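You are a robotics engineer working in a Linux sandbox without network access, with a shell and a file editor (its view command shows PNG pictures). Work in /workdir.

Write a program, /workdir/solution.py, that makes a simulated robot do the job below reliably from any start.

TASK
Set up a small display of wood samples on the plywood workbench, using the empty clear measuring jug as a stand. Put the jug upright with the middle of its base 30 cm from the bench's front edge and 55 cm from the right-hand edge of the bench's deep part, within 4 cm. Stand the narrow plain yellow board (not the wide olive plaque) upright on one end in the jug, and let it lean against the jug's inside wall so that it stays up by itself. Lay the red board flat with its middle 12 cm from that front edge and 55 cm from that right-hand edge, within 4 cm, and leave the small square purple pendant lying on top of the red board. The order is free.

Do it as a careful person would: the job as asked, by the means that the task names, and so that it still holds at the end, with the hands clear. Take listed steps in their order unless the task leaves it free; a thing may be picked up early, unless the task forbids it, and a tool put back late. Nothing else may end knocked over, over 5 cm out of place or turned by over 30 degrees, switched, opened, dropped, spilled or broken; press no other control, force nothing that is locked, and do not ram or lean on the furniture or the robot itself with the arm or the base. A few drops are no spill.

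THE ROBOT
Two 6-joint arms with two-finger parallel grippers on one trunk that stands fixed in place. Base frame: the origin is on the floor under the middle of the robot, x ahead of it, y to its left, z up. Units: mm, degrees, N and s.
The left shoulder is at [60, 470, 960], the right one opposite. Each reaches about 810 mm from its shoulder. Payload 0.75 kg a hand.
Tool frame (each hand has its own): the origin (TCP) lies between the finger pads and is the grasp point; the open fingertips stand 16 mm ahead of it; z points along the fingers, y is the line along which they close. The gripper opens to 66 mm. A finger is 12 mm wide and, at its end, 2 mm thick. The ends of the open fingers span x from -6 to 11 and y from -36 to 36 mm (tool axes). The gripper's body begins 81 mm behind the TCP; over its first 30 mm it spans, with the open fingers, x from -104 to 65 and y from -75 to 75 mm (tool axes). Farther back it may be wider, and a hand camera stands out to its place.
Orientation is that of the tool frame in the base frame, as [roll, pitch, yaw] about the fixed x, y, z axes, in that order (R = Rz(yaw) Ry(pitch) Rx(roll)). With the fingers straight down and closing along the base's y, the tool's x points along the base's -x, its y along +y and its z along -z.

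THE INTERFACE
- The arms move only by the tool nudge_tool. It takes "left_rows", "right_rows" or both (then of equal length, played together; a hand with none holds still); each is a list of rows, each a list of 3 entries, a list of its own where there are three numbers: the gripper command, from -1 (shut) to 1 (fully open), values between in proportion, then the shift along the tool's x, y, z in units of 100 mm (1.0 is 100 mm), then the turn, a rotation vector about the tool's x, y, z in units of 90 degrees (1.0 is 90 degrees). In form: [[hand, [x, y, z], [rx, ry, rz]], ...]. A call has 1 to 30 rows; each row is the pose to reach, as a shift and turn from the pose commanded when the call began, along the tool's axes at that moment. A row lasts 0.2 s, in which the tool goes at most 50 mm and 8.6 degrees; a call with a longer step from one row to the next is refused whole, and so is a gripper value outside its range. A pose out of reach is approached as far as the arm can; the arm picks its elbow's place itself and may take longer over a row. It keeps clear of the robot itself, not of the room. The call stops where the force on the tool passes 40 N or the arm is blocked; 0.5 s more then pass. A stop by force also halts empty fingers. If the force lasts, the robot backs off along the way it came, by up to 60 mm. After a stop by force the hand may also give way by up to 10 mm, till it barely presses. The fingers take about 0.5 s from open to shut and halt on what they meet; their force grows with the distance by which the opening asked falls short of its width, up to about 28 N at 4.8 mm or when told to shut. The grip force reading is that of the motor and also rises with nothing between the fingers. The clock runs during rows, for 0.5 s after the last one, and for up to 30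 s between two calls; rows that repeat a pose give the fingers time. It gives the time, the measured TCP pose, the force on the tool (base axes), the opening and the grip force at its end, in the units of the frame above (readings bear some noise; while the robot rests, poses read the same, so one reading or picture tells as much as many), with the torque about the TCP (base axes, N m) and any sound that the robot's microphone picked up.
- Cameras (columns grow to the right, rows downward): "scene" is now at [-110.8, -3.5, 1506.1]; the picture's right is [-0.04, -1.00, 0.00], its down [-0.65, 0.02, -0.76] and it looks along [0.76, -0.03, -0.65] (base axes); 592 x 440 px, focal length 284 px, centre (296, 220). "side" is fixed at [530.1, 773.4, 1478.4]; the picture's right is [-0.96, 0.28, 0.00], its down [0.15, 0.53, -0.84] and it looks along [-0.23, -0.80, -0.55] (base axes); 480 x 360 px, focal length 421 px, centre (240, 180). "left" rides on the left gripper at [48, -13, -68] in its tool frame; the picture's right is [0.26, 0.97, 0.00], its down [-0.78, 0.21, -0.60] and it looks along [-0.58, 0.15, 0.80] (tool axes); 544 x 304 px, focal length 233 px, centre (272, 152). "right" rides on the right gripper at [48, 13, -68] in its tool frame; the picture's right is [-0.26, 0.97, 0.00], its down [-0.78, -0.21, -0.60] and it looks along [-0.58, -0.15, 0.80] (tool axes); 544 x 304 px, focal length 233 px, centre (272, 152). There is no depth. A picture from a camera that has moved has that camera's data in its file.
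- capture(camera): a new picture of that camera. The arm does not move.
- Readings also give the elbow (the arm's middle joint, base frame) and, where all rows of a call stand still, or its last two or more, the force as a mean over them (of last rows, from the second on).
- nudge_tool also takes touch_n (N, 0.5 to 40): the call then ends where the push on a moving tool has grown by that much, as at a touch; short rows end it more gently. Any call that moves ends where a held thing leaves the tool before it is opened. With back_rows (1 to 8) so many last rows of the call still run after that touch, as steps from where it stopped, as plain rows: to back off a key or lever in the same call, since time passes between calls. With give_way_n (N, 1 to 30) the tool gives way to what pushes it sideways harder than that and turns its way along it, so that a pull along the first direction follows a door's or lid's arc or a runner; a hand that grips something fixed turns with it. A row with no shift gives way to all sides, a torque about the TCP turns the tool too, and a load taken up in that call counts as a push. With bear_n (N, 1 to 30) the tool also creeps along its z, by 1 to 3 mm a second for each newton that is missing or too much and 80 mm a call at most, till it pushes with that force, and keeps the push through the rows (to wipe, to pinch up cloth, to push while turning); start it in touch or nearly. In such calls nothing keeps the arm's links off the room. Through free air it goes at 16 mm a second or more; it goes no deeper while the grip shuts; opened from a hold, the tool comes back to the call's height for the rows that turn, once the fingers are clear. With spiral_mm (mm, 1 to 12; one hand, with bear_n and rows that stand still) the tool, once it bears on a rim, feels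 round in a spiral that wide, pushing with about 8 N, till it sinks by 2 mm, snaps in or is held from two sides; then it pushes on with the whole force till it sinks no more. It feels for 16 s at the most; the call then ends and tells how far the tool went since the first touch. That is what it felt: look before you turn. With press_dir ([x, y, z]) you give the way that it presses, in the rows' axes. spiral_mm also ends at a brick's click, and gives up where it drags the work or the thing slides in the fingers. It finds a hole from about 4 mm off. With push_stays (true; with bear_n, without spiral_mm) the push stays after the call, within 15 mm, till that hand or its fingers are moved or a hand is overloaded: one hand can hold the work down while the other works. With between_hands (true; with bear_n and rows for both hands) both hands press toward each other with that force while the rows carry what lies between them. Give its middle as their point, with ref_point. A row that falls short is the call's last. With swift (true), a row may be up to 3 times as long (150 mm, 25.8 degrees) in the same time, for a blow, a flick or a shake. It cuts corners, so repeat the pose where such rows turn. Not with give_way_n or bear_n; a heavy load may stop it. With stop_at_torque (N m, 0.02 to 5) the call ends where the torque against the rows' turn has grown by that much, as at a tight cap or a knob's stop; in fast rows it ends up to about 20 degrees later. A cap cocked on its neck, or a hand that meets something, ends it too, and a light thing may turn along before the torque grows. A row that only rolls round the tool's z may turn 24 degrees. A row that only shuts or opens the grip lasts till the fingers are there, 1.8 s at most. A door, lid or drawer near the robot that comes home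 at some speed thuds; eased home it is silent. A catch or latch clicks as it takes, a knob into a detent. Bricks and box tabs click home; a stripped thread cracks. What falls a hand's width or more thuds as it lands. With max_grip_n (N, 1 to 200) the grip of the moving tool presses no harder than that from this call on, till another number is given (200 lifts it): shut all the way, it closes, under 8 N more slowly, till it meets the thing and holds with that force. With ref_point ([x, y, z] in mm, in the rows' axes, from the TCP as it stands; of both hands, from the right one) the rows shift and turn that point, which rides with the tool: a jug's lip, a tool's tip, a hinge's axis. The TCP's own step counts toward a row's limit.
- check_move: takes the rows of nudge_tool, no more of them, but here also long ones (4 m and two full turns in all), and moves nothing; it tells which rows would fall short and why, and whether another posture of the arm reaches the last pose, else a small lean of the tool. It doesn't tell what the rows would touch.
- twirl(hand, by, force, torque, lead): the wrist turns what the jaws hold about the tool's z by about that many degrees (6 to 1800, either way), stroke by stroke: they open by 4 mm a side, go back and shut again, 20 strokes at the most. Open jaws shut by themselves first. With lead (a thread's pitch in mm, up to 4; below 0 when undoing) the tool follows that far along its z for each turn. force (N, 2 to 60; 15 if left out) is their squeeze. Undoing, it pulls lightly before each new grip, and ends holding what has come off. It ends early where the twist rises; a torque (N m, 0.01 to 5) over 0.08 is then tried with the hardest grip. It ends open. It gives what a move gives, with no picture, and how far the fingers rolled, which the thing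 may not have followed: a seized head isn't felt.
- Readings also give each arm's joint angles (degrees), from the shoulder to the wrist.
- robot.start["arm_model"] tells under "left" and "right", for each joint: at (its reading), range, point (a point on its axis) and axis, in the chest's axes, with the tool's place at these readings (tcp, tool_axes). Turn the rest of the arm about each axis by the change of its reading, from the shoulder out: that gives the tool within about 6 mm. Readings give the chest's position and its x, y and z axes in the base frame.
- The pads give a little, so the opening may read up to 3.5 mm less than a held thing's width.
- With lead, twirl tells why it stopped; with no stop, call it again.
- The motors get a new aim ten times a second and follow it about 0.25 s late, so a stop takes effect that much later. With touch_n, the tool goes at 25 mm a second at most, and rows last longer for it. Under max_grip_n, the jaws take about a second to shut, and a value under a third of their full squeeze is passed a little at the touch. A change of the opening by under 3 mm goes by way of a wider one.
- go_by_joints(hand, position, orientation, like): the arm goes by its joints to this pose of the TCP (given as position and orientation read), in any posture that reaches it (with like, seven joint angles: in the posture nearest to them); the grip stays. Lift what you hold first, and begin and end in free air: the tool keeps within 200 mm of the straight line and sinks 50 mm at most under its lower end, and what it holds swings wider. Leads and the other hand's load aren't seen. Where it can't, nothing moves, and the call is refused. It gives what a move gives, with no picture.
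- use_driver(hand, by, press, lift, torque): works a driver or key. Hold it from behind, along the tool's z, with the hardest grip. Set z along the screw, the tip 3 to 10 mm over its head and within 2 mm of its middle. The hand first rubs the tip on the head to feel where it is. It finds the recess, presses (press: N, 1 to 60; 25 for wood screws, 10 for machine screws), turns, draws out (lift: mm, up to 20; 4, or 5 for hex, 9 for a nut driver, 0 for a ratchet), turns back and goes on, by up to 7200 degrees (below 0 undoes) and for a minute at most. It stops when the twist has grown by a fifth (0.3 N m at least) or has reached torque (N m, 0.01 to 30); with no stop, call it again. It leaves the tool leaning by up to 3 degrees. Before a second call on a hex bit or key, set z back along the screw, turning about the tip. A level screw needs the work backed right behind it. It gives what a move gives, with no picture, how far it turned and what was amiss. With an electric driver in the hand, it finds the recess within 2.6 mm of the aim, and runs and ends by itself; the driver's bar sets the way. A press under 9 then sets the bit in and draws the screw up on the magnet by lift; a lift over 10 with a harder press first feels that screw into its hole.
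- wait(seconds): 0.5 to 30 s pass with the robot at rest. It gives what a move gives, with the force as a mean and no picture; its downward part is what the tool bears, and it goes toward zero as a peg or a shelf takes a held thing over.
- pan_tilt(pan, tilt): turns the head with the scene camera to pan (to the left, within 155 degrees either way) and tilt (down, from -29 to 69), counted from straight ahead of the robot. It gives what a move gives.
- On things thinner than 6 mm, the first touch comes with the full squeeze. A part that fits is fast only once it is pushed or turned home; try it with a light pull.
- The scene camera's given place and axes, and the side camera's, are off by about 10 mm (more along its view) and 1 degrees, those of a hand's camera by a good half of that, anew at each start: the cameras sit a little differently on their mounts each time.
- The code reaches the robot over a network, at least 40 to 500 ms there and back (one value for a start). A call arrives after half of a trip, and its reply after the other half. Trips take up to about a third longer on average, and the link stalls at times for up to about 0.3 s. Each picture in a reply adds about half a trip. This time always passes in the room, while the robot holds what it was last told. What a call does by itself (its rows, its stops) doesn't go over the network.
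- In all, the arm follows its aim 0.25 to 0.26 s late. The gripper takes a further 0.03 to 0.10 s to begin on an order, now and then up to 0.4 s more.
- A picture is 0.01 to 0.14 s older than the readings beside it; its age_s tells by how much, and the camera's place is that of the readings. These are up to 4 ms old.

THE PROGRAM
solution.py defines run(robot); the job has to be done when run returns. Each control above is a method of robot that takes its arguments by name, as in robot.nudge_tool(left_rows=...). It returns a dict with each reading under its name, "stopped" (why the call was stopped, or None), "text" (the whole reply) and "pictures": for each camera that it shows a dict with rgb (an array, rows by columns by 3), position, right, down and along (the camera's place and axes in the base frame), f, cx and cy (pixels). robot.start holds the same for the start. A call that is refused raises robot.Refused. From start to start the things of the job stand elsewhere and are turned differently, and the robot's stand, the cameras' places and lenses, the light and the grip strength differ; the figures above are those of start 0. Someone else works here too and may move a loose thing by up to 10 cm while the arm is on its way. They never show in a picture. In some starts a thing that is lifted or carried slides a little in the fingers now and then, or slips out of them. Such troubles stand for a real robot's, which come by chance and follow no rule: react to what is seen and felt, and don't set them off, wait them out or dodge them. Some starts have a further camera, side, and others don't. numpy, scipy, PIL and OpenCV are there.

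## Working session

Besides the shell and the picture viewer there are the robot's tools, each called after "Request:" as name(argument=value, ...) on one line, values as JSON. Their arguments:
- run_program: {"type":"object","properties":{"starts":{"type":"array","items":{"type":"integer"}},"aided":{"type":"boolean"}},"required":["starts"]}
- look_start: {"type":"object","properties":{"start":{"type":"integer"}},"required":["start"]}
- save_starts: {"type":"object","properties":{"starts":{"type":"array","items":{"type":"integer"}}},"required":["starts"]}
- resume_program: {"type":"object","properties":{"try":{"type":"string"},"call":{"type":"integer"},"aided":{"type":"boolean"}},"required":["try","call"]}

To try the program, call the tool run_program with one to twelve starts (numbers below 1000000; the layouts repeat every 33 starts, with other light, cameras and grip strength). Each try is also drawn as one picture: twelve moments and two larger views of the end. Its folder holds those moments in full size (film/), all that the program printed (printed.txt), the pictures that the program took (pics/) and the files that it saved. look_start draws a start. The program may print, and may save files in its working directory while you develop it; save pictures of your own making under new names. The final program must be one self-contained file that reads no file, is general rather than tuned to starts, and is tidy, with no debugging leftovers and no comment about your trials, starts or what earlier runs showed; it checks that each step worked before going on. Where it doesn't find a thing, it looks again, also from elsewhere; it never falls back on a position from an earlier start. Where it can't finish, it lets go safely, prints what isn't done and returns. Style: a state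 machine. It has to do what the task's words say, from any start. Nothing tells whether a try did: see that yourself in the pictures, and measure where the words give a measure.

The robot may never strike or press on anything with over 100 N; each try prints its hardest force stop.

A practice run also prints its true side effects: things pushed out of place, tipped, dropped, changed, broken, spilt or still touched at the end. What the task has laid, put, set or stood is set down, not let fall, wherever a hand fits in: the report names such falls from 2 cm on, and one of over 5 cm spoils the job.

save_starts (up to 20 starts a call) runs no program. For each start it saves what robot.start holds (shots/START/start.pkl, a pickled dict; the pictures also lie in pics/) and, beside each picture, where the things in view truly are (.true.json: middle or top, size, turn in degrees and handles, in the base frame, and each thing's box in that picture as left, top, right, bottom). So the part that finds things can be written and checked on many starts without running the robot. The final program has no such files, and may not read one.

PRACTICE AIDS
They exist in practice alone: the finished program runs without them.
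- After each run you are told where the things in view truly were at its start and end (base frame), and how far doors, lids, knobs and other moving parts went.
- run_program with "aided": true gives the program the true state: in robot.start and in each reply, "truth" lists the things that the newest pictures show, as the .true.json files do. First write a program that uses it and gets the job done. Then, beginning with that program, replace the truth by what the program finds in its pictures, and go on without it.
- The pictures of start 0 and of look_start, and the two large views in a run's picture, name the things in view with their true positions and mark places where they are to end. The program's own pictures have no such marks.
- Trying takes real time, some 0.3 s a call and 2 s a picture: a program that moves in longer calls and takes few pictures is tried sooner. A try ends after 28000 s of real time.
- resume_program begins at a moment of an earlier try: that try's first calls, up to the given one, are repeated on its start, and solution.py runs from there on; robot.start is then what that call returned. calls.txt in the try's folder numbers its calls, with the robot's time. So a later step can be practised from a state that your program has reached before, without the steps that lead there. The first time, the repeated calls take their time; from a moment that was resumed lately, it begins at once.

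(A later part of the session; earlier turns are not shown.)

```bash
cd /workdir && cat src/50_slabs.py src/55_jug.py src/75_display.py
```

```text
# ---------------------------------------------------------------- the boards and the pendant

LYING = np.array([15, 15, 0.01, 0.01, 0.01, 10])        # how freely a fit may shift (mm) and turn (degrees) a thing
LOOSE = np.array([10, 10, 10, 10, 10, 10])
GRIPPED = np.array([8, 1, 4, 1.5, 8, 4])
ROLLS = (0, 9, -9)
PAD = np.array([3.0, 0.0, 5.0])                         # the middle of what the fingers grip, in the tool's axes

Grasp = namedtuple("Grasp", "hold opening widths cost")  # hold: the tool in the thing's frame; widths: of a good grip


def yellow_tint(redder, bluer, _):
    return ramp(redder + bluer, 0, -0.26) * ramp(bluer, 0, -0.08)


def red_tint(redder, bluer, _):
    return ramp(redder, 0.04, 0.34) * ramp(redder + bluer, -0.12, -0.02)


def purple_tint(redder, bluer, brighter):
    return (ramp(redder + bluer, 0.01, 0.15) * ramp(redder, -0.05, 0.01) * ramp(redder, 0.36, 0.24)
            * ramp(bluer, -0.06, 0) * ramp(brighter, 0.25, 0.05))


class Slab:
    """A flat convex piece of wood, known by its outline and tint. Its frame lies at its middle, x along it."""

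    def __init__(self, name, outline, thickness, tint):
        self.name, self.thickness, self.tint = name, thickness, tint
        self.outline = np.array(outline, float)
        self.size = np.ptp(self.outline, axis=0)
        self.corners = np.array([[*corner, z] for corner in self.outline for z in (-thickness / 2, thickness / 2)])
        edges = np.roll(self.outline, -1, axis=0) - self.outline
        self.normals = np.vstack([unit(np.c_[edges[:, 1], -edges[:, 0], np.zeros(len(edges))]), UP, -UP])
        self.offsets = (self.corners @ self.normals.T).max(0)
        self.skin = np.vstack([np.linspace(a, b, 2 + int(np.linalg.norm(b - a) / 6))
                               for a, b in zip(self.corners, np.roll(self.corners, -2, axis=0))])
        self.rests = [np.eye(3), rot_x(180)]                    # the ways it can lie: on a face, or on a long edge
        self.rests += [rot_x(90) @ rot_z(-90 - heading(normal)) for normal, edge in zip(self.normals, edges)
                       if np.linalg.norm(edge) > 90]
        self.pose = None

    def distance(self, points):
        return (self.pose.inv()(points) @ self.normals.T - self.offsets).max(-1)

    def resting(self, R, place):
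        """Its pose with these axes, its middle over the place and its lowest corner at the place's height."""
        return Pose(R, place).raised(-(self.corners @ R[2]).min())

    def edge_points(self, pose, camera):
        """Points along its outline as the camera sees it (own axes), their pixels, and the outward normals."""
        corners = camera.project(pose(self.corners))
        hull = cv2.convexHull(corners.astype(np.float32), returnPoints=False).ravel()
        points, normals = [], []
        for a, b in zip(hull, np.roll(hull, -1)):
            along = corners[b] - corners[a]
            count = int(min(np.linalg.norm(along) / 2, np.linalg.norm(self.corners[b] - self.corners[a]) / 2.5))
            points += list(np.linspace(self.corners[a], self.corners[b], count + 2)[1:-1])
            normals += [unit(np.array([along[1], -along[0]]))] * count
        points = np.reshape(points, (-1, 3))
        return points, camera.project(pose(points)), np.reshape(normals, (-1, 2))

    def fit(self, views, start, freedom, pivot=None, slack=10.0):
        """The pose near start at which its outline lies best on the tinted patch in each view."""
        pivot = pivot or Pose(p=start.p)
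        seen = [(view, view.camera(), self.tint(*view.tones)) for view in views]
        change = np.zeros(6)
        for reach in (slack, slack, slack / 2, 3.0, 2.0):
            pose, marks = start.swung(pivot, change * freedom), []
            for view, camera, tint in seen:
                scale = camera.f / np.linalg.norm(pose.p - camera.pose.p)               # pixels a mm
                points, pixels, normals = self.edge_points(pose, camera)
                found, rise = find_edges(-tint, pixels, normals, max(2, round(reach * scale)))
                good = (rise > 0.1) & view.within(found) & view.shows(pose(points)) & (sample(view.clear, found) > 0.99)
                marks.append((camera, points[good], found[good], normals[good], max(0.7, reach * scale / 4)))

            def misfit(trial):
                moved = start.swung(pivot, trial * freedom)
                gaps = np.concatenate([((camera.project(moved(points)) - found) * normals).sum(1) / tolerance
                                       for camera, points, found, normals, tolerance in marks])
                return np.r_[np.sign(gaps) * np.sqrt(np.log1p(gaps ** 2)), trial]

            change = least_squares(misfit, change, max_nfev=8).x
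        return start.swung(pivot, change * freedom)

    def likeness(self, views, pose):
        """The mean overlap (0 to 1) of its silhouette with the tinted patch there."""
        shares = []
        for view in views:
            camera = view.camera()
            inside = np.zeros(view.clear.shape, np.uint8)
            hull = cv2.convexHull(np.round(16 * np.clip(camera.project(pose(self.corners)), -9999, 9999)).astype(np.int32))
            cv2.fillConvexPoly(inside, hull, 1, shift=4)
            margin = 1 + round(12 * camera.f / np.linalg.norm(pose.p - camera.pose.p))
            near = (cv2.blur(inside.astype(np.float32), (2 * margin + 1,) * 2) > 1e-4) * view.clear
            tint = ramp(self.tint(*view.tones), 0.25, 0.55)
            shares.append((near * inside * tint).sum() / ((near * np.maximum(inside, tint)).sum() + 5))
        return float(np.mean(shares))

    def find(self, views, bench, level=0.0, near=None):
        """Its likeliest pose in the first view, lying at this level (within 150 mm of near), and the likeness."""
        view, cell = views[0], 3.0
        grid = bench.grid(cell, inset=-110, depth=620, length=1300) + UP * (level + self.thickness / 2)
        tint, known = view.from_above(ramp(self.tint(*view.tones), 0.25, 0.55), grid)
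        evidence = (tint - 0.4) * known
        half = int(self.size[0] / 2 / cell) + 8
        offsets = cell * np.mgrid[-half:half + 1, -half:half + 1].transpose(1, 2, 0)
        allowed = bench.bears(grid) & (True if near is None else np.linalg.norm((grid - near)[..., :2], axis=-1) < 150)
        tries = []
        for turn in range(0, 180, 6):
            beyond = (np.abs(offsets @ rot_z(turn)[:2, :2]) - self.size / 2).max(-1)
            body, border = beyond < 0, (beyond > 8) & (beyond < 20)
            score = (cv2.filter2D(evidence, -1, (body / body.sum()).astype(np.float32))
                     - cv2.filter2D(tint * known, -1, (border / border.sum()).astype(np.float32)))
            best = np.unravel_index(np.where(allowed, score, -1).argmax(), score.shape)
            tries.append((score[best], turn + bench.turn, grid[best] - UP * self.thickness / 2))
        _, turn, place = max(tries, key=lambda entry: entry[0])
        poses = [self.fit([view], self.resting(rot_z(turn + about) @ rest, place), LYING)
                 for rest in self.rests for about in (0, 180)]
        return max(((pose, self.likeness([view], pose)) for pose in poses), key=lambda entry: entry[1])

    def span(self, station, across):
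        """Where the two opposite sides lie along one of its axes, at a station along its length, and their mean slope."""
        if across == 2:
            return -self.thickness / 2, self.thickness / 2, 0.0
        sides = []
        for sign in (-1, 1):
            facing = sign * self.normals[:, 1] > 0.5
            normals, offsets = self.normals[facing], self.offsets[facing]
            places = (offsets - normals[:, 0] * station) / normals[:, 1]
            nearest = np.argmin(sign * places)
            sides.append((places[nearest], wrap(heading(normals[nearest]) - 90, 180)))
        return sides[0][0], sides[1][0], (sides[0][1] + sides[1][1]) / 2

    def grasps(self, stations=(0, -18, 15, -35, 38, -60), rolls=(0,)):
        """Grips across the thing as it lies, the fingertips just clear of what it lies on; if it stands, from both faces.
        The fingers lean along the thing and, for more reach, roll a little about its length."""
        found, square = [], self.size[0] < 50
        tops = (UP, -UP) if abs(self.pose.R[2, 0]) > 0.7 else (self.pose.R[2],)
        stations, spins = ((0,), (0, 180, 90, 270)) if square else (stations, (0, 180))
        for top, station, spin, lean, roll in product(tops, stations, spins, (0, 12, -12, 22, -22, 30, -30, 38, -38), rolls):
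            floor, height, flat = (self.corners @ top).min(), np.ptp(self.corners @ top), abs(top[2]) > 0.7
            low, high, slope = self.span(station, 1 if flat else 2)
            along = rot_z(slope)[:, 0]
            along = unit(along - top * (along @ top))
            middle = np.array([station, (low + high) / 2 if flat else 0.0, 0.0])
            upright = Pose(np.c_[along, np.cross(top, along), top], middle + top * (floor - middle @ top))
            tool = Pose(rot_z(spin) @ rot_x(roll) @ FINGERS_DOWN @ rot_y(lean)) @ Pose(p=-PAD)
            opening = min(FULL_OPENING, high - low + 18)
            tips = tool(list(product((-2, 10), (-opening / 2, opening / 2), (16,))))[:, 2].min()
            hold = upright @ tool.raised(max(2.0, height - 22) - tips)
            cost = (lean / 20) ** 2 + ((station - stations[0]) / 25) ** 2 + (roll / 5) ** 2
            if abs(roll) < 0.5 * height:
                found.append(Grasp(hold, opening, (high - low - 7, high - low + 6), cost))
        return found


def make_slabs():
    return (Slab("yellow board", [(-80, -28), (81, -28), (76, 8.5), (30, 28.5), (-70.3, 23)], 19, yellow_tint),
            Slab("red board", [(-90, -30), (81, -30), (89.5, 10.5), (28.7, 28.3), (-71.3, 17.8)], 16, red_tint),
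            Slab("pendant", [(-18, -18), (18, -18), (18, 18), (-18, 18)], 8, purple_tint))

# ---------------------------------------------------------------- the jug

def around(radius, azimuths, heights):
    """Points at these azimuths (degrees) and heights about the z axis."""
    radius, azimuths, heights = np.broadcast_arrays(radius, np.radians(azimuths), heights)
    return np.stack([radius * np.cos(azimuths), radius * np.sin(azimuths), heights], -1).reshape(-1, 3)


class Jug:
    """The clear jug. Its frame lies at the middle of its base, x toward the handle."""

    name = "jug"
    HEIGHT, FLOOR, FOOT = 125.0, 5.0, 31.5
    size = (148.0, 100.0)
    SLANT = 5.3                                                 # of the wall, degrees

    def __init__(self):
        ring, levels = np.arange(0, 360, 5.0), np.arange(5, 121, 8.0)[:, None]
        rim = around(self.radius(124) + self.spout(ring, 124), ring, 124.0)
        handle = np.array([[x, y, z] for y in (-7, 0, 7) for x, z in
                           [(54, 117), (60, 117), (66, 116), (72, 113), (76, 107)] + [(79, z) for z in range(100, 25, -7)]], float)
        wall = around(self.radius(levels) + self.spout(ring, levels), ring, levels)
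        marks = np.vstack([around(self.radius(heights), azimuths, heights) for azimuths, heights in (
            (np.arange(81, 101, 3.0), np.array([[27.5], [45], [61], [77.5], [93], [108]])),
            (np.arange(-91, -77, 3.0), np.array([[38.0], [56], [74], [91]])))])
        self.parts = [(around(self.FOOT, ring, 0.0), "dark line", 1.0), (rim, "grey line", 2.0), (wall, "grey patch", 4.0),
                      (handle, "grey patch", 1.0), (marks, "red line", 1.0)]
        self.skin = np.vstack([around(self.radius(0), ring[::3], 0.0), wall[::5], rim[::2], handle + [5, 0, 0]])
        self.pose = None

    @staticmethod
    def radius(height):
        """Of the middle of the wall."""
        return 37.8 + 0.093 * height

    @staticmethod
    def spout(azimuth, height):
        return 10 * ramp(np.abs(wrap(azimuth)), 140, 180) ** 1.8 * ramp(height, 95, 125)

    def distance(self, points):
        x, y, z = np.moveaxis(self.pose.inv()(points), -1, 0)
        out = np.hypot(x, y) - self.radius(z) - self.spout(np.degrees(np.arctan2(y, x)), z)
        wall = np.maximum(np.abs(out) - 1.2, z - self.HEIGHT)
        handle = np.maximum.reduce([np.abs(x - 69) - 20, np.abs(y) - 11, np.abs(z - 72) - 51])
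        return np.minimum.reduce([wall, np.maximum(out, z - self.FLOOR), handle])

    @staticmethod
    def traces(view, place):
        """Images of what a clear jug near this place leaves in a view; all that is not wood behind it is left out."""
        camera = view.camera()
        scale = camera.f / np.linalg.norm(place + 60 * UP - camera.pose.p)
        redder, bluer, brighter = view.tones
        grey = bluer - redder
        plain = view.clear * (np.abs(redder + bluer) < 0.16) * (grey > -0.25) * (grey < 0.42) * (brighter > -1.0)
        plain = cv2.erode(cv2.morphologyEx(plain, cv2.MORPH_CLOSE, np.ones((5, 5))), np.ones((5, 5)), borderValue=0)

        def standing_out(image, size, least, most):
            sigma = max(least, size * scale)
            return np.clip(image - blur(image * plain, sigma) / (blur(plain, sigma) + 1e-3), -most, most) * plain

        return {"dark line": standing_out(grey - 0.5 * brighter, 4, 1.5, 0.15), "grey line": standing_out(grey, 3, 1.5, 0.05),
                "grey patch": standing_out(grey, 10, 3, 0.07), "red line": standing_out(redder, 4, 1.5, 0.08)}

    def judge(self, views, place):
        """A function that tells how well the views bear out a pose near this place."""
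        seen = [(view.camera(), self.traces(view, place)) for view in views]
        return lambda pose: sum(weight * sample(traces[kind], camera.project(pose(points))).mean()
                                for camera, traces in seen for points, kind, weight in self.parts)

    def foot_rings(self, view, bench, near):
        """The likeliest places of the dark ring under its base."""
        cell, pad = 2.5, 20
        grid = bench.grid(cell, inset=0, depth=450, length=1250)
        redder, bluer, brighter = view.tones
        image, known = (np.pad(plan, pad) for plan in view.from_above(bluer - redder - 0.5 * brighter, grid))
        total, count = np.zeros((2, *grid.shape[:2]))
        for way in around(1.0, np.arange(0, 360, 7.5), 0.0):
            windows = [tuple(slice(k, k + n) for k, n in zip(np.round(radius * way[:2] / cell).astype(int) + pad, total.shape))
                       for radius in (23, self.FOOT, 44)]
            inner, ring, outer = (image[window] for window in windows)
            seen = known[windows[0]] * known[windows[1]] * known[windows[2]]
            total += seen * (np.clip(ring - inner, -0.1, 0.1) + np.clip(ring - outer, -0.1, 0.15)) * (inner < 0.55)
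            count += seen
        score = total / (count + 10) * (1 if near is None else np.linalg.norm((grid - near)[..., :2], axis=-1) < 150)
        peaks = np.argwhere((score == cv2.dilate(score, np.ones((9, 9)))) & (score > 0.02))
        places = [grid[tuple(peak)] for peak in sorted(peaks, key=lambda peak: -score[tuple(peak)])[:12]]
        return [place for place in places if self.is_clear(view, place)]

    @staticmethod
    def is_clear(view, place):
        """Whether the wood shows through a ring at this place, as it does not through a grey coaster."""
        redder, bluer, _ = view.tones
        rings = [place + around(np.array(radii)[:, None], np.arange(0, 360, 10), 0.0) for radii in ((5, 12, 20), (60, 70))]
        inside, outside = (np.median(sample(bluer - redder, view.camera().project(ring))) for ring in rings)
        return inside - outside < 0.18

    def fit(self, views, start, freedom, pivot=None):
        """The pose near start that the views bear out best."""
        evidence, pivot = self.judge(views, start.p), pivot or Pose(p=start.p)
        best = minimize(lambda change: 0.002 * change @ change - evidence(start.swung(pivot, change * freedom)),
                        np.zeros(6), method="Nelder-Mead",
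                        options={"initial_simplex": np.vstack([np.zeros(6), 0.25 * np.eye(6)]), "xatol": 0.01, "maxfev": 600})
        return start.swung(pivot, best.x * freedom)

    def likeness(self, views, pose):
        """The evidence for this pose, scaled like a slab's: about 1 for a jug in plain sight."""
        return float(np.mean([self.judge([view], pose.p)(pose) / (0.16 if view.eye.links else 0.085) for view in views]))

    def find(self, views, bench, level=0.0, near=None):
        """Its likeliest pose standing on the bench (within 150 mm of near), and the likeness in the first view."""
        tries = []
        for place in self.foot_rings(views[0], bench, near):
            evidence = self.judge(views, place)
            tries += [(evidence(pose), pose) for pose in (Pose(rot_z(turn), place).raised(level) for turn in range(0, 360, 8))]
        if not tries:
            return None, 0.0
        pose = self.fit(views, max(tries, key=lambda entry: entry[0])[1], LYING)
        return pose, self.likeness(views[:1], pose)

    def grasps(self, rolls=None):
        """Grips on the handle, and pinches of the rim clear of handle and spout; the hand leans with its camera on top."""
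        found = [Grasp(Pose(rot_y(lean) @ FINGERS_DOWN, [77, 0, height]) @ Pose(p=-PAD), 50.0, (12.0, 26.0), cost)
                 for lean, height, cost in ((15, 95, 1.0), (30, 98, 1.0), (42, 102, 1.3), (54, 102, 2.0))]
        azimuths = [side * turn for turn in range(35, 140, 15) for side in (1, -1)]
        for azimuth, spin, lean in product(azimuths, (90, -90), (0, 12, 24, 34, 42, 50)):
            height = np.interp(lean, (24, 50), (112, 116))
            wall = Pose(rot_z(azimuth)) @ Pose(rot_y(self.SLANT), [self.radius(height), 0, height])
            hold = wall @ Pose(rot_z(spin) @ FINGERS_DOWN @ rot_y(lean)) @ Pose(p=-PAD)
            found.append(Grasp(hold, 44.0, (0.3, 14.0), (lean / 24) ** 2 + ((abs(azimuth) - 80) / 70) ** 2))
        return found

# ---------------------------------------------------------------- the display that is asked for

class Display:
    """The four things, where they are to go, and whether they are there."""

    JUG_SPOT, RED_SPOT = (300.0, 550.0), (120.0, 550.0)         # from the front edge and from the right-hand edge
    TOLERANCE = 22.0                                            # leaves room for the error of measuring
    LEAN, SIDEWAYS = 13.0, 3.0                                  # of the yellow board when it is let go, degrees

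    def __init__(self, bench):
        self.bench, self.jug = bench, Jug()
        self.yellow, self.red, self.pendant = make_slabs()
        self.things = [self.jug, self.yellow, self.red, self.pendant]
        self.stand = {self.yellow: self.jug, self.pendant: self.red}

    def off_spot(self, thing, spot):
        return np.linalg.norm((thing.pose.p - self.bench.spot(*spot))[:2])

    def on_stand(self, thing, pose):
        """Whether at this pose the yellow board stands on one end in the jug, or the pendant lies on the red board."""
        stand = self.stand.get(thing)
        if not (pose and stand and stand.pose):
            return False
        if thing is self.yellow:
            foot = stand.pose.inv()(pose([-80 * np.sign(pose.R[2, 0]), 0, 0]))
            return abs(pose.R[2, 0]) > 0.85 and np.linalg.norm(foot[:2]) < 36 and foot[2] < 25
        return pose.p[2] > stand.pose.p[2] + 6 and stand.distance(pose.raised(-12).p) < -2

    def is_done(self, thing):
        if thing.pose is None:
            return False
        if thing is self.jug:
            return self.off_spot(thing, self.JUG_SPOT) < self.TOLERANCE
        if thing is self.red:
            return self.off_spot(thing, self.RED_SPOT) < self.TOLERANCE and abs(thing.pose.R[2, 2]) > 0.98
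        if not self.on_stand(thing, thing.pose):
            return False
        if thing is self.yellow:
            points = thing.pose(thing.skin)
            return self.jug.distance(points[points[:, 2] > self.bench.z + 60]).min() < 7
        middle = self.red.pose.inv()(thing.pose.p)
        return abs(middle[0]) < 55 and abs(middle[1]) < 17

    def left_to_move(self, but):
        return [thing for thing in self.things if thing.pose and thing is not but and not self.is_done(thing)]

    def find(self, thing, views, near=None):
        """A thing's likeliest pose, on the bench or on its stand, and the likeness."""
        tries, stand = [thing.find(views, self.bench, near=near)], self.stand.get(thing)
        if stand and stand.pose and (near is None or np.linalg.norm((near - stand.pose.p)[:2]) < 200):
            if thing is self.yellow:
                starts = sorted((self.leaning(azimuth, face) for azimuth in range(0, 360, 30) for face in (1, -1)),
                                key=lambda pose: -thing.likeness(views[:1], pose))
                poses = [thing.fit(views, start, LOOSE) for start in starts[:5]]
            else:
                poses = [thing.find(views, self.bench, stand.thickness, stand.pose.p)[0]]
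            tries += [(pose, thing.likeness(views[:1], pose) + 0.1) for pose in poses if self.on_stand(thing, pose)]
        return max(tries, key=lambda entry: entry[1])

    def flat_on(self, thing, place, turn):
        """The thing's pose at a place, with the face up that is the upper one now."""
        if thing is self.jug:
            return Pose(rot_z(turn), place)
        rests = thing.rests if abs(thing.pose.R[2, 0]) < 0.7 else thing.rests[:2]
        return thing.resting(rot_z(turn) @ max(rests, key=lambda rest: rest[2] @ thing.pose.R[2]), place)

    def leaning(self, azimuth, face):
        """The yellow board on its narrow end in the jug, its top just short of the rim at this azimuth."""
        board, jug = self.yellow, self.jug
        R = rot_z(azimuth) @ rot_y(self.LEAN) @ rot_z(0 if face > 0 else 180) @ rot_y(90) @ rot_z(-self.SIDEWAYS)
        pose = board.resting(R, jug.pose.p + UP * jug.FLOOR)
        points, toward = pose(board.skin) - jug.pose.p, rot_z(azimuth)[:, 0]
        at_rim = points[np.abs(points[:, 2] - jug.HEIGHT + 3) < 4]
        ahead, aside = at_rim @ toward, at_rim @ np.cross(UP, toward)
        centring = -(aside.max() + aside.min()) / 2
        room = np.sqrt((jug.radius(jug.HEIGHT) - 4.5) ** 2 - (aside + centring) ** 2) - ahead
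        return pose.shifted(room.min() * toward + centring * np.cross(UP, toward))

    def goals(self, thing):
        bench = self.bench
        if thing is self.jug:                                   # its handle best points away from the robot
            return [Goal(Pose(rot_z(turn), bench.spot(*self.JUG_SPOT)), LIFT, (turn / 120) ** 2) for turn in range(-140, 141, 10)]
        if thing is self.yellow:
            return [Goal(self.leaning(azimuth, face), self.jug.HEIGHT + 15, 0.0, self.jug)
                    for azimuth in range(0, 360, 10) for face in (1, -1)]
        if thing is self.red:                                   # it best lies along the front edge
            return [Goal(self.flat_on(thing, bench.spot(*self.RED_SPOT), bench.turn + turn), LIFT, math.cos(math.radians(turn)) ** 2)
                    for turn in range(0, 360, 10)]
        top = self.red.pose.p + UP * self.red.thickness / 2
        return [Goal(self.flat_on(thing, top, turn), LIFT, 0.0, self.red) for turn in range(0, 360, 15)]

    def grasps(self, thing):
        """The grips with which a thing can be brought to its goal: the yellow board is taken at its wide end."""
        if thing is self.yellow:
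            return thing.grasps(stations=(-60,))
        return thing.grasps()

    def in_the_way(self, thing, goal):
        """The things that ride on this one or are too near to the goal, but for the stand that belongs there."""
        points = np.vstack([goal.pose(thing.skin), goal.pose.raised(8)(thing.skin)])
        others = [other for other in self.things if other.pose and other not in (thing, self.stand.get(thing))]
        return [other for other in others
                if (self.stand.get(other) is thing and self.on_stand(other, other.pose))
                or other.distance(points).min() < 12 or np.linalg.norm((other.pose.p - goal.pose.p)[:2]) < 40]

    def spots(self, thing, near):
        """Free places on the bench for a thing meanwhile, clear of the display's own places; the nearer the better."""
        found, kept = [], [self.bench.spot(*self.JUG_SPOT), self.bench.spot(*self.RED_SPOT)]
        others = [other for other in self.things if other.pose and other is not thing]
        for back, left, turn in product(range(70, 321, 60), range(100, 901, 70), range(0, 360, 30)):
            pose = self.flat_on(thing, self.bench.spot(back, left), turn)
            points = pose(thing.skin)
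            if (self.bench.bears(points, 25).all() and all(other.distance(points).min() > 45 for other in others)
                    and all(np.linalg.norm((points - place)[:, :2], axis=1).min() > 70 for place in kept)):
                found.append(Goal(pose, LIFT, (np.linalg.norm((pose.p - near)[:2]) / 250) ** 2))
        return found
```

```bash
cd /workdir && cat src/60_arm.py src/70_planner.py
```

```text
# ---------------------------------------------------------------- moving an arm

HOME = np.array([0.0, -19, 91, 0, 108, 0])
BRISK, GENTLE, SLOW = (30.0, 6.0), (16.0, 3.5), (7.0, 2.0)      # mm and degrees a row
STRETCHED = 33.0                                                # the elbow's bend, degrees


class Setback(Exception):
    """A step did not work; the state machine frees the hands, looks again and decides anew."""


class Arm:
    """Leads one soft arm along paths of joint readings, making up for the friction in its joints."""

    def __init__(self, name, rig):
        self.name, self.rig = name, rig
        start = rig.robot.start
        self.links = Linkage(start["arm_model"][name], np.round(start["chest position"], -1))
        read = Pose(Rotation.from_euler("xyz", start[name + "_orientation"], degrees=True).as_matrix(),
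                    start[name + "_position"])
        self.eye = Eye(start["pictures"][name], self.links, read)
        self.aim = self.q                       # the joint angles last commanded
        self.grip = 1.0
        self.load = None                        # the thing in the hand

    @property
    def q(self):
        return np.array(self.rig.readings[self.name + "_joint angles"], float)[JOINTS]

    @property
    def opening(self):
        return self.rig.readings[self.name + "_width"]

    @property
    def pose(self):
        return self.links.true_pose(self.q)

    def friction(self, q):
        """Middle and half width of the band in which each joint comes to rest about its command."""
        out = np.linalg.norm((self.links.chain(q)[1] - self.links.shoulder)[:2]) / 500
        rising = np.array([-0.2, 0.45 * out, -0.25, -0.3, -0.3, -0.45])
        falling = np.array([0.2, 0.4 + 2.4 * out, 0.9, 0.3, 0.3, 0.3])
        return (rising + falling) / 2, (falling - rising) / 2

    def divide(self, path, pace):
        """The path cut into steps no longer than the pace."""
        steps = []
        for a, b in zip(path, path[1:]):
            poses = [self.links.read_pose(a + share * (b - a)) for share in np.linspace(0, 1, 5)]
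            longest = max((np.array(p.gap(n)) / pace).max() for p, n in zip(poses, poses[1:]))
            count = max(1, math.ceil(4 * longest))
            steps += [a + (b - a) * k / count for k in range(1, count + 1)]
        return steps

    def send(self, aims):
        """Command these joint angles, a row each."""
        while aims:
            part, aims = aims[:30], aims[30:]
            base = self.links.read_pose(self.aim).inv()
            moves = [base @ self.links.read_pose(q) for q in part]
            rows = [[self.grip, (move.p / 100).tolist(), (to_rotvec(move.R) / 90).tolist()] for move in moves]
            stopped = self.rig.call("nudge_tool", **{self.name + "_rows": rows})["stopped"]
            if stopped:
                self.aim = self.q
                self.go_by_joints(self.q - self.friction(self.q)[0])
                raise Setback(f"the {self.name} arm {stopped}")
            self.aim = part[-1]

    def in_turns(self, steps):
        """With the elbow nearly straight, its friction and the shoulder's add up to what reads as a push;
        there the two joints move in turn, first the one that raises the hand, while the other one is eased."""
        result = []
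        for a, b in zip([self.q] + steps, steps):
            if min(self.links.bend(a), self.links.bend(b)) > STRETCHED or (b - a)[1] * (b - a)[2] >= 0:
                result.append(b)
                continue
            first, second = (1, 2) if b[1] < a[1] else (2, 1)
            stairs = np.linspace(a, b, 1 + math.ceil(abs(b[1] - a[1]) / 0.9 + 1e-6))
            for foot, top in zip(stairs, stairs[1:]):
                corner = (foot + top) / 2
                corner[[first, second]] = top[first] - 0.13, foot[second] - 0.13
                corner[4] += (foot + top)[1:3].sum() / 2 - corner[1:3].sum()
                result += [corner, corner, top, top]
        return result

    def follow(self, path, pace, trust=0.6):
        """Go through these joint readings; up to trust degrees of the present lag are put down to the load."""
        before, aims = self.q, [self.aim]
        middle, half = self.friction(before)
        way = np.clip((middle - before + self.aim) / half, -1, 1)
        lag = np.clip(before - self.aim - middle + way * half, -trust, trust)
        for q in self.in_turns(self.divide([before] + list(path), pace)):
            way, before = np.clip(way + (q - before) / 0.1, -1, 1), q
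            middle, half = self.friction(q)
            aims.append(q - middle + way * half - lag)
        self.send(self.divide(aims, (45.0, 8.0)))

    def sink(self, by):
        """Aim so much lower, and tell how far the tool went down."""
        before = self.pose
        lower = self.links.readings_for(before.raised(-by), self.q)
        if lower is None:
            raise Setback("the way down is out of reach")
        self.send([self.aim + lower - self.q])
        return before.p[2] - self.pose.p[2]

    def settle(self, q, within):
        """Repeat the approach till the arm is at these readings."""
        for _ in range(4):
            distance, angle = self.links.read_pose(self.q).gap(self.links.read_pose(q))
            if distance < within and angle < 0.6 * within:
                break
            self.follow([q], SLOW, trust=2.5)

    def set_opening(self, opening):
        self.grip = 2 * opening / FULL_OPENING - 1
        self.send([self.aim])

    def go_by_joints(self, aim):
        """Straight to these joint angles, which also makes the commanded pose known again."""
        pose = self.links.read_pose(aim)
        self.rig.call("go_by_joints", hand=self.name, position=pose.p.tolist(),
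                      orientation=Rotation.from_matrix(pose.R).as_euler("xyz", degrees=True).tolist(),
                      like=np.insert(aim, 2, 0).tolist())
        self.aim = aim

    def look(self):
        self.rig.call("wait", seconds=0.5)
        return View(self.rig.picture(self.name), self.eye, self.q, self.opening)


class Rig:
    """The robot: its latest readings, two arms and the head."""

    def __init__(self, robot):
        self.robot, self.readings = robot, robot.start
        self.arms = [Arm("left", self), Arm("right", self)]
        self.eye = Eye(robot.start["pictures"]["scene"])

    def call(self, control, **arguments):
        try:
            self.readings = getattr(self.robot, control)(**arguments)
        except self.robot.Refused as refusal:
            raise Setback(f"{control} was refused: {refusal}") from refusal
        return self.readings

    def picture(self, camera):
        return self.robot.capture(camera=camera)["pictures"][camera]

    def turn_head(self, pan, tilt):
        self.call("pan_tilt", pan=float(pan), tilt=float(tilt))
        self.call("wait", seconds=0.5)

    def look(self):
        return View(self.picture("scene"), self.eye)

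# ---------------------------------------------------------------- planning

Goal = namedtuple("Goal", "pose drop cost onto", defaults=[None])       # drop: the straight way down into the pose, mm
Plan = namedtuple("Plan", "arm grasp goal")
LIFT, BACK_OFF = 25.0, 60.0                             # mm that a thing is lifted, and that the open hand keeps off


@lru_cache(maxsize=None)
def hand_points(opening):
    """Points on the fingers and on the gripper's body with its camera (tool axes)."""
    depth = np.array([16, 8, 0, -8, -16, -25, -35, -47, -60, -72])
    left, right, back = (np.interp(-depth, [-16, 15, 60, 81], values) for values in
                         ([-3, -12, -27, -30], [10, 16, 25, 30], [3, 15, 33, 36]))
    fingers = [[x, side * (opening / 2 + y), z] for z, a, b, c in zip(depth, left, right, back) for side in (1, -1)
               for x in np.linspace(a, b, 3) for y in np.linspace(0, c, 2 + int(c / 9))]
    body = np.array(list(product(np.linspace(-104, 65, 15), np.linspace(-75, 75, 13), (-81, -96, -111))))
    body = body[(body[:, 2] == -81) | (np.abs(body[:, 1]) == 75) | (np.abs(body[:, 0] + 19.5) > 84)]
    camera = list(product((40, 52, 65), np.linspace(-36, 36, 7), (-60, -72)))
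    wrist = around(50.0, np.arange(0, 360, 30), np.arange(-130, -231, -25.0)[:, None])
    return np.array(fingers), np.vstack([body, camera, wrist])


def backed_off(tool):
    """Where the open hand is before it grips at this pose, and after it has let go."""
    return tool.shifted(BACK_OFF * unit(0.6 * UP - tool.R[:, 2]))


@contextmanager
def supposing(thing, pose):
    """Think of a thing as being elsewhere for a while."""
    actual, thing.pose = thing.pose, pose
    try:
        yield
    finally:
        thing.pose = actual


class Planner:
    """Chooses arm, grip and way so that all is within reach and nothing else is touched."""

    def __init__(self, arms, bench, things):
        self.arms, self.bench, self.things = arms, bench, things
        self.failures = []                      # (thing, plan) for each move that went wrong

    @staticmethod
    def posture(arm, tool):
        """Joint readings for a pose of the tool, away from the limits and from a straight wrist, or None."""
        q = arm.links.readings_for(tool)
        return q if arm.links.margin(q) > 3 and q[4] > 14 and abs(q[3]) < 140 else None

    def strain(self, arm, *tools):
        """How awkward the worst of these poses is; infinite if one is out of reach."""
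        worst = 0.0
        for tool in tools:
            q = self.posture(arm, tool)
            if q is None:
                return math.inf
            worst = max(worst, (max(0, 20 - arm.links.margin(q)) / 11) ** 2 + (max(0, 54 - arm.links.bend(q)) / 12) ** 2
                        + (max(0, 35 - q[4]) / 14) ** 2 + (q[3] / 130) ** 2)
        return worst

    def line(self, arm, start, end):
        """Joint readings along the straight way between two poses, or None."""
        count = 1 + int(max(np.array(start.gap(end)) / (12, 6)))
        path = [self.posture(arm, start.toward(end, k / count)) for k in range(count + 1)]
        if any(q is None for q in path) or np.abs(np.diff(path, axis=0)).max() > 25:
            return None
        return path

    def clearance(self, points, but=()):
        """The least distance of these points from the things."""
        return min([thing.distance(points).min() for thing in self.things if thing.pose and thing not in but] + [200.0])

    def crowding(self, tool, opening, thing, pose, drop=0.0):
        """How tight it is for the hand around the thing at this pose, and on the way; infinite if it would touch."""
        fingers, body = hand_points(opening)
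        if tool(body)[:, 2].min() < self.bench.z + 18:
            return math.inf
        stops = [tool, tool.toward(backed_off(tool), 0.4), backed_off(tool), tool.raised(drop / 4), tool.raised(drop)]
        base = pose(thing.skin)[:, 2].min()
        beneath = [other for other in self.things if other.pose and other.pose(other.skin)[:, 2].max() < base + 3]
        room = min(self.clearance(np.vstack([stop(fingers) for stop in stops]), [thing] + beneath),
                   self.clearance(np.vstack([stop(body) for stop in stops]), [thing]) - 6,
                   thing.distance((thing.pose @ pose.inv() @ tool)(body)).min())
        return math.inf if room < 3.5 else (max(0, 18 - room) / 7) ** 2

    def pick_cost(self, arm, thing, pose, grasp):
        tool = pose @ grasp.hold
        repeats = sum(failed is thing and plan.arm is arm and max(plan.grasp.hold.gap(grasp.hold)) < 8
                      for failed, plan in self.failures)
        cost = grasp.cost + repeats ** 2 + self.strain(arm, tool, tool.raised(LIFT), backed_off(tool))
        return cost if cost == math.inf else cost + self.crowding(tool, grasp.opening, thing, pose, LIFT)

    def passable(self, arm, thing, hold, opening, start, goal):
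        """Whether there is a way from the posture start to the goal, down into it, and then to rest."""
        tool = goal.pose @ hold
        above = tool.raised(goal.drop)
        if not (self.line(arm, above, tool) and self.route(arm, start, self.posture(arm, above), opening, thing, hold)):
            return False
        with supposing(thing, goal.pose):
            return bool(self.route(arm, self.posture(arm, backed_off(tool)), HOME))

    def best_goal(self, arm, thing, hold, opening, goals, start=None, bound=math.inf):
        """The cheapest goal for this hold, and its cost; given the posture to start from, the way counts too."""
        options = []
        for goal in goals:
            tool = goal.pose @ hold
            cost = goal.cost + self.strain(arm, tool, tool.raised(goal.drop), backed_off(tool))
            if cost < bound:
                turn = 0 if start is None else np.abs(self.posture(arm, tool) - start)[3:].sum()
                options.append((cost + (turn / 300) ** 2, goal))
        best, dead_ends = None, 0
        for cost, goal in sorted(options, key=lambda option: option[0]):
            if cost < bound and dead_ends < 5:
                cost += self.crowding(goal.pose @ hold, opening, thing, goal.pose, goal.drop)
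                if cost < bound:
                    if start is None or self.passable(arm, thing, hold, opening, start, goal):
                        best, bound = goal, cost
                    else:
                        dead_ends += 1
        return best, bound

    def transfer(self, thing, grasps, goals):
        """The cheapest plan that takes the thing to one of the goals, or None, and its cost."""
        pose, best, bound = thing.pose, None, math.inf
        picks = [(self.pick_cost(arm, thing, pose, grasp), arm, grasp) for arm in self.arms for grasp in grasps]
        for cost, arm, grasp in sorted(picks, key=lambda pick: pick[0]):
            if cost < bound:
                tool = pose @ grasp.hold
                goal, more = self.best_goal(arm, thing, grasp.hold, grasp.opening, goals,
                                            self.posture(arm, tool.raised(LIFT)), bound - cost)
                if goal and self.route(arm, HOME, self.posture(arm, backed_off(tool))):
                    best, bound = Plan(arm, grasp, goal), cost + more
        return best, bound

    def relay(self, thing, grasps, goals, spots):
        """A plan that takes the thing to one of the spots from which it can reach a goal, and the cost of both legs."""
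        onward = [(self.best_goal(arm, thing, grasp.hold, grasp.opening, goals)[1] + grasp.cost, arm, grasp)
                  for arm in self.arms for grasp in grasps]
        onward = sorted((leg for leg in onward if leg[0] < math.inf), key=lambda leg: leg[0])[:5]
        halts = [spot._replace(cost=spot.cost + cost + self.pick_cost(arm, thing, spot.pose, grasp._replace(cost=0)))
                 for spot in spots for cost, arm, grasp in onward]
        return self.transfer(thing, thing.grasps(rolls=ROLLS), sorted(halts, key=lambda halt: halt.cost)[:250])

    def hemmed_in(self, thing, goal, others):
        """Those of the others that could hardly be taken any more, once the thing is at the goal."""
        def effort(other):
            return min(self.pick_cost(arm, other, other.pose, grasp) for arm in self.arms for grasp in other.grasps())

        others = [other for other in others if np.linalg.norm(other.pose.p - goal.pose.p) < 250]
        limits = [max(effort(other) + 4, 12) for other in others]
        with supposing(thing, goal.pose):
            return [other for other, limit in zip(others, limits) if effort(other) > limit]

    def lifted(self, arm, q, by):
        """The posture with the hand so much higher, drawn in if the arm is too short for that, or None."""
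        tool = arm.links.true_pose(q)
        inward = unit((arm.links.shoulder - tool.p + 200 * tool.R[:, 2]) * [1, 1, 0])
        for drawn in range(0, 200, 10):
            higher = arm.links.readings_for(tool.raised(by).shifted(inward * drawn), q)
            if (arm.links.margin(higher) > 1 and arm.links.bend(higher) > min(STRETCHED + 6, arm.links.bend(q) - 1)
                    and higher[4] > 8 and np.abs(higher - q).max() < 100):
                return higher
        return None

    def route(self, arm, start, end, opening=FULL_OPENING, load=None, hold=None):
        """A free way between two postures, or None; a load is kept as low as the other things allow."""
        points = np.vstack(hand_points(round(opening)) + ((hold.inv()(load.skin),) if load else ()))
        count = 3 + int(np.abs(end - start).max() / 4)
        direct = list(np.linspace(start, end, count))
        lows = np.array([arm.links.true_pose(q)(points)[:, 2].min() - self.bench.z for q in direct])
        ends = [arm.links.true_pose(q)(points) for q in (start, end)]
        rooms = [self.clearance(cloud, [load]) for cloud in ends]

        def free(q):
            cloud = arm.links.true_pose(q)(points)
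            gone = [np.linalg.norm((cloud - there)[:, :2], axis=1).max() for there in ends]
            return self.clearance(cloud, [load]) > min(20, *(room - 2 + 0.2 * far for room, far in zip(rooms, gone)))

        for cruise in ((25, 45, 80, 150, 200) if load else (150, 70, 200)):
            rises = np.maximum(np.maximum(np.linspace(lows[0], lows[-1], count), cruise) - lows, 0)
            steps = ([(start, by) for by in np.arange(0, rises[0], 15)] + list(zip(direct, rises))
                     + [(end, by) for by in np.arange(0, rises[-1], 15)[::-1]])
            path = [q if by < 1 else self.lifted(arm, q, by) for q, by in steps]
            if all(q is not None and free(q) for q in path) and np.abs(np.diff(path, axis=0)).max() < 40:
                return path
        return None

    def viewpoints(self, target, distance):
        """Arms and postures from which a hand's camera sees the target over the fingers, the easiest first."""
        options = []
        for arm, lean, spin in product(self.arms, (0, 20, 40, 55), (0, 45, -45, 90, -90)):
            R = rot_z(heading(target - arm.links.shoulder)) @ rot_y(-lean) @ rot_z(spin) @ FINGERS_DOWN
            camera = arm.eye.in_tool()
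            tool = Pose(R, target - R @ (camera.pose.p + distance * unit(camera.rays(camera.centre - [0, 65]))))
            cost = self.strain(arm, tool) + (lean / 25) ** 2 + (spin / 100) ** 2
            cloud = tool(np.vstack(hand_points(FULL_OPENING)))
            if cost < math.inf and cloud[:, 2].min() > self.bench.z + 60 and self.clearance(cloud) > 35:
                options.append((cost, arm, self.posture(arm, tool)))
        return [option[1:] for option in sorted(options, key=lambda option: option[0])]
```

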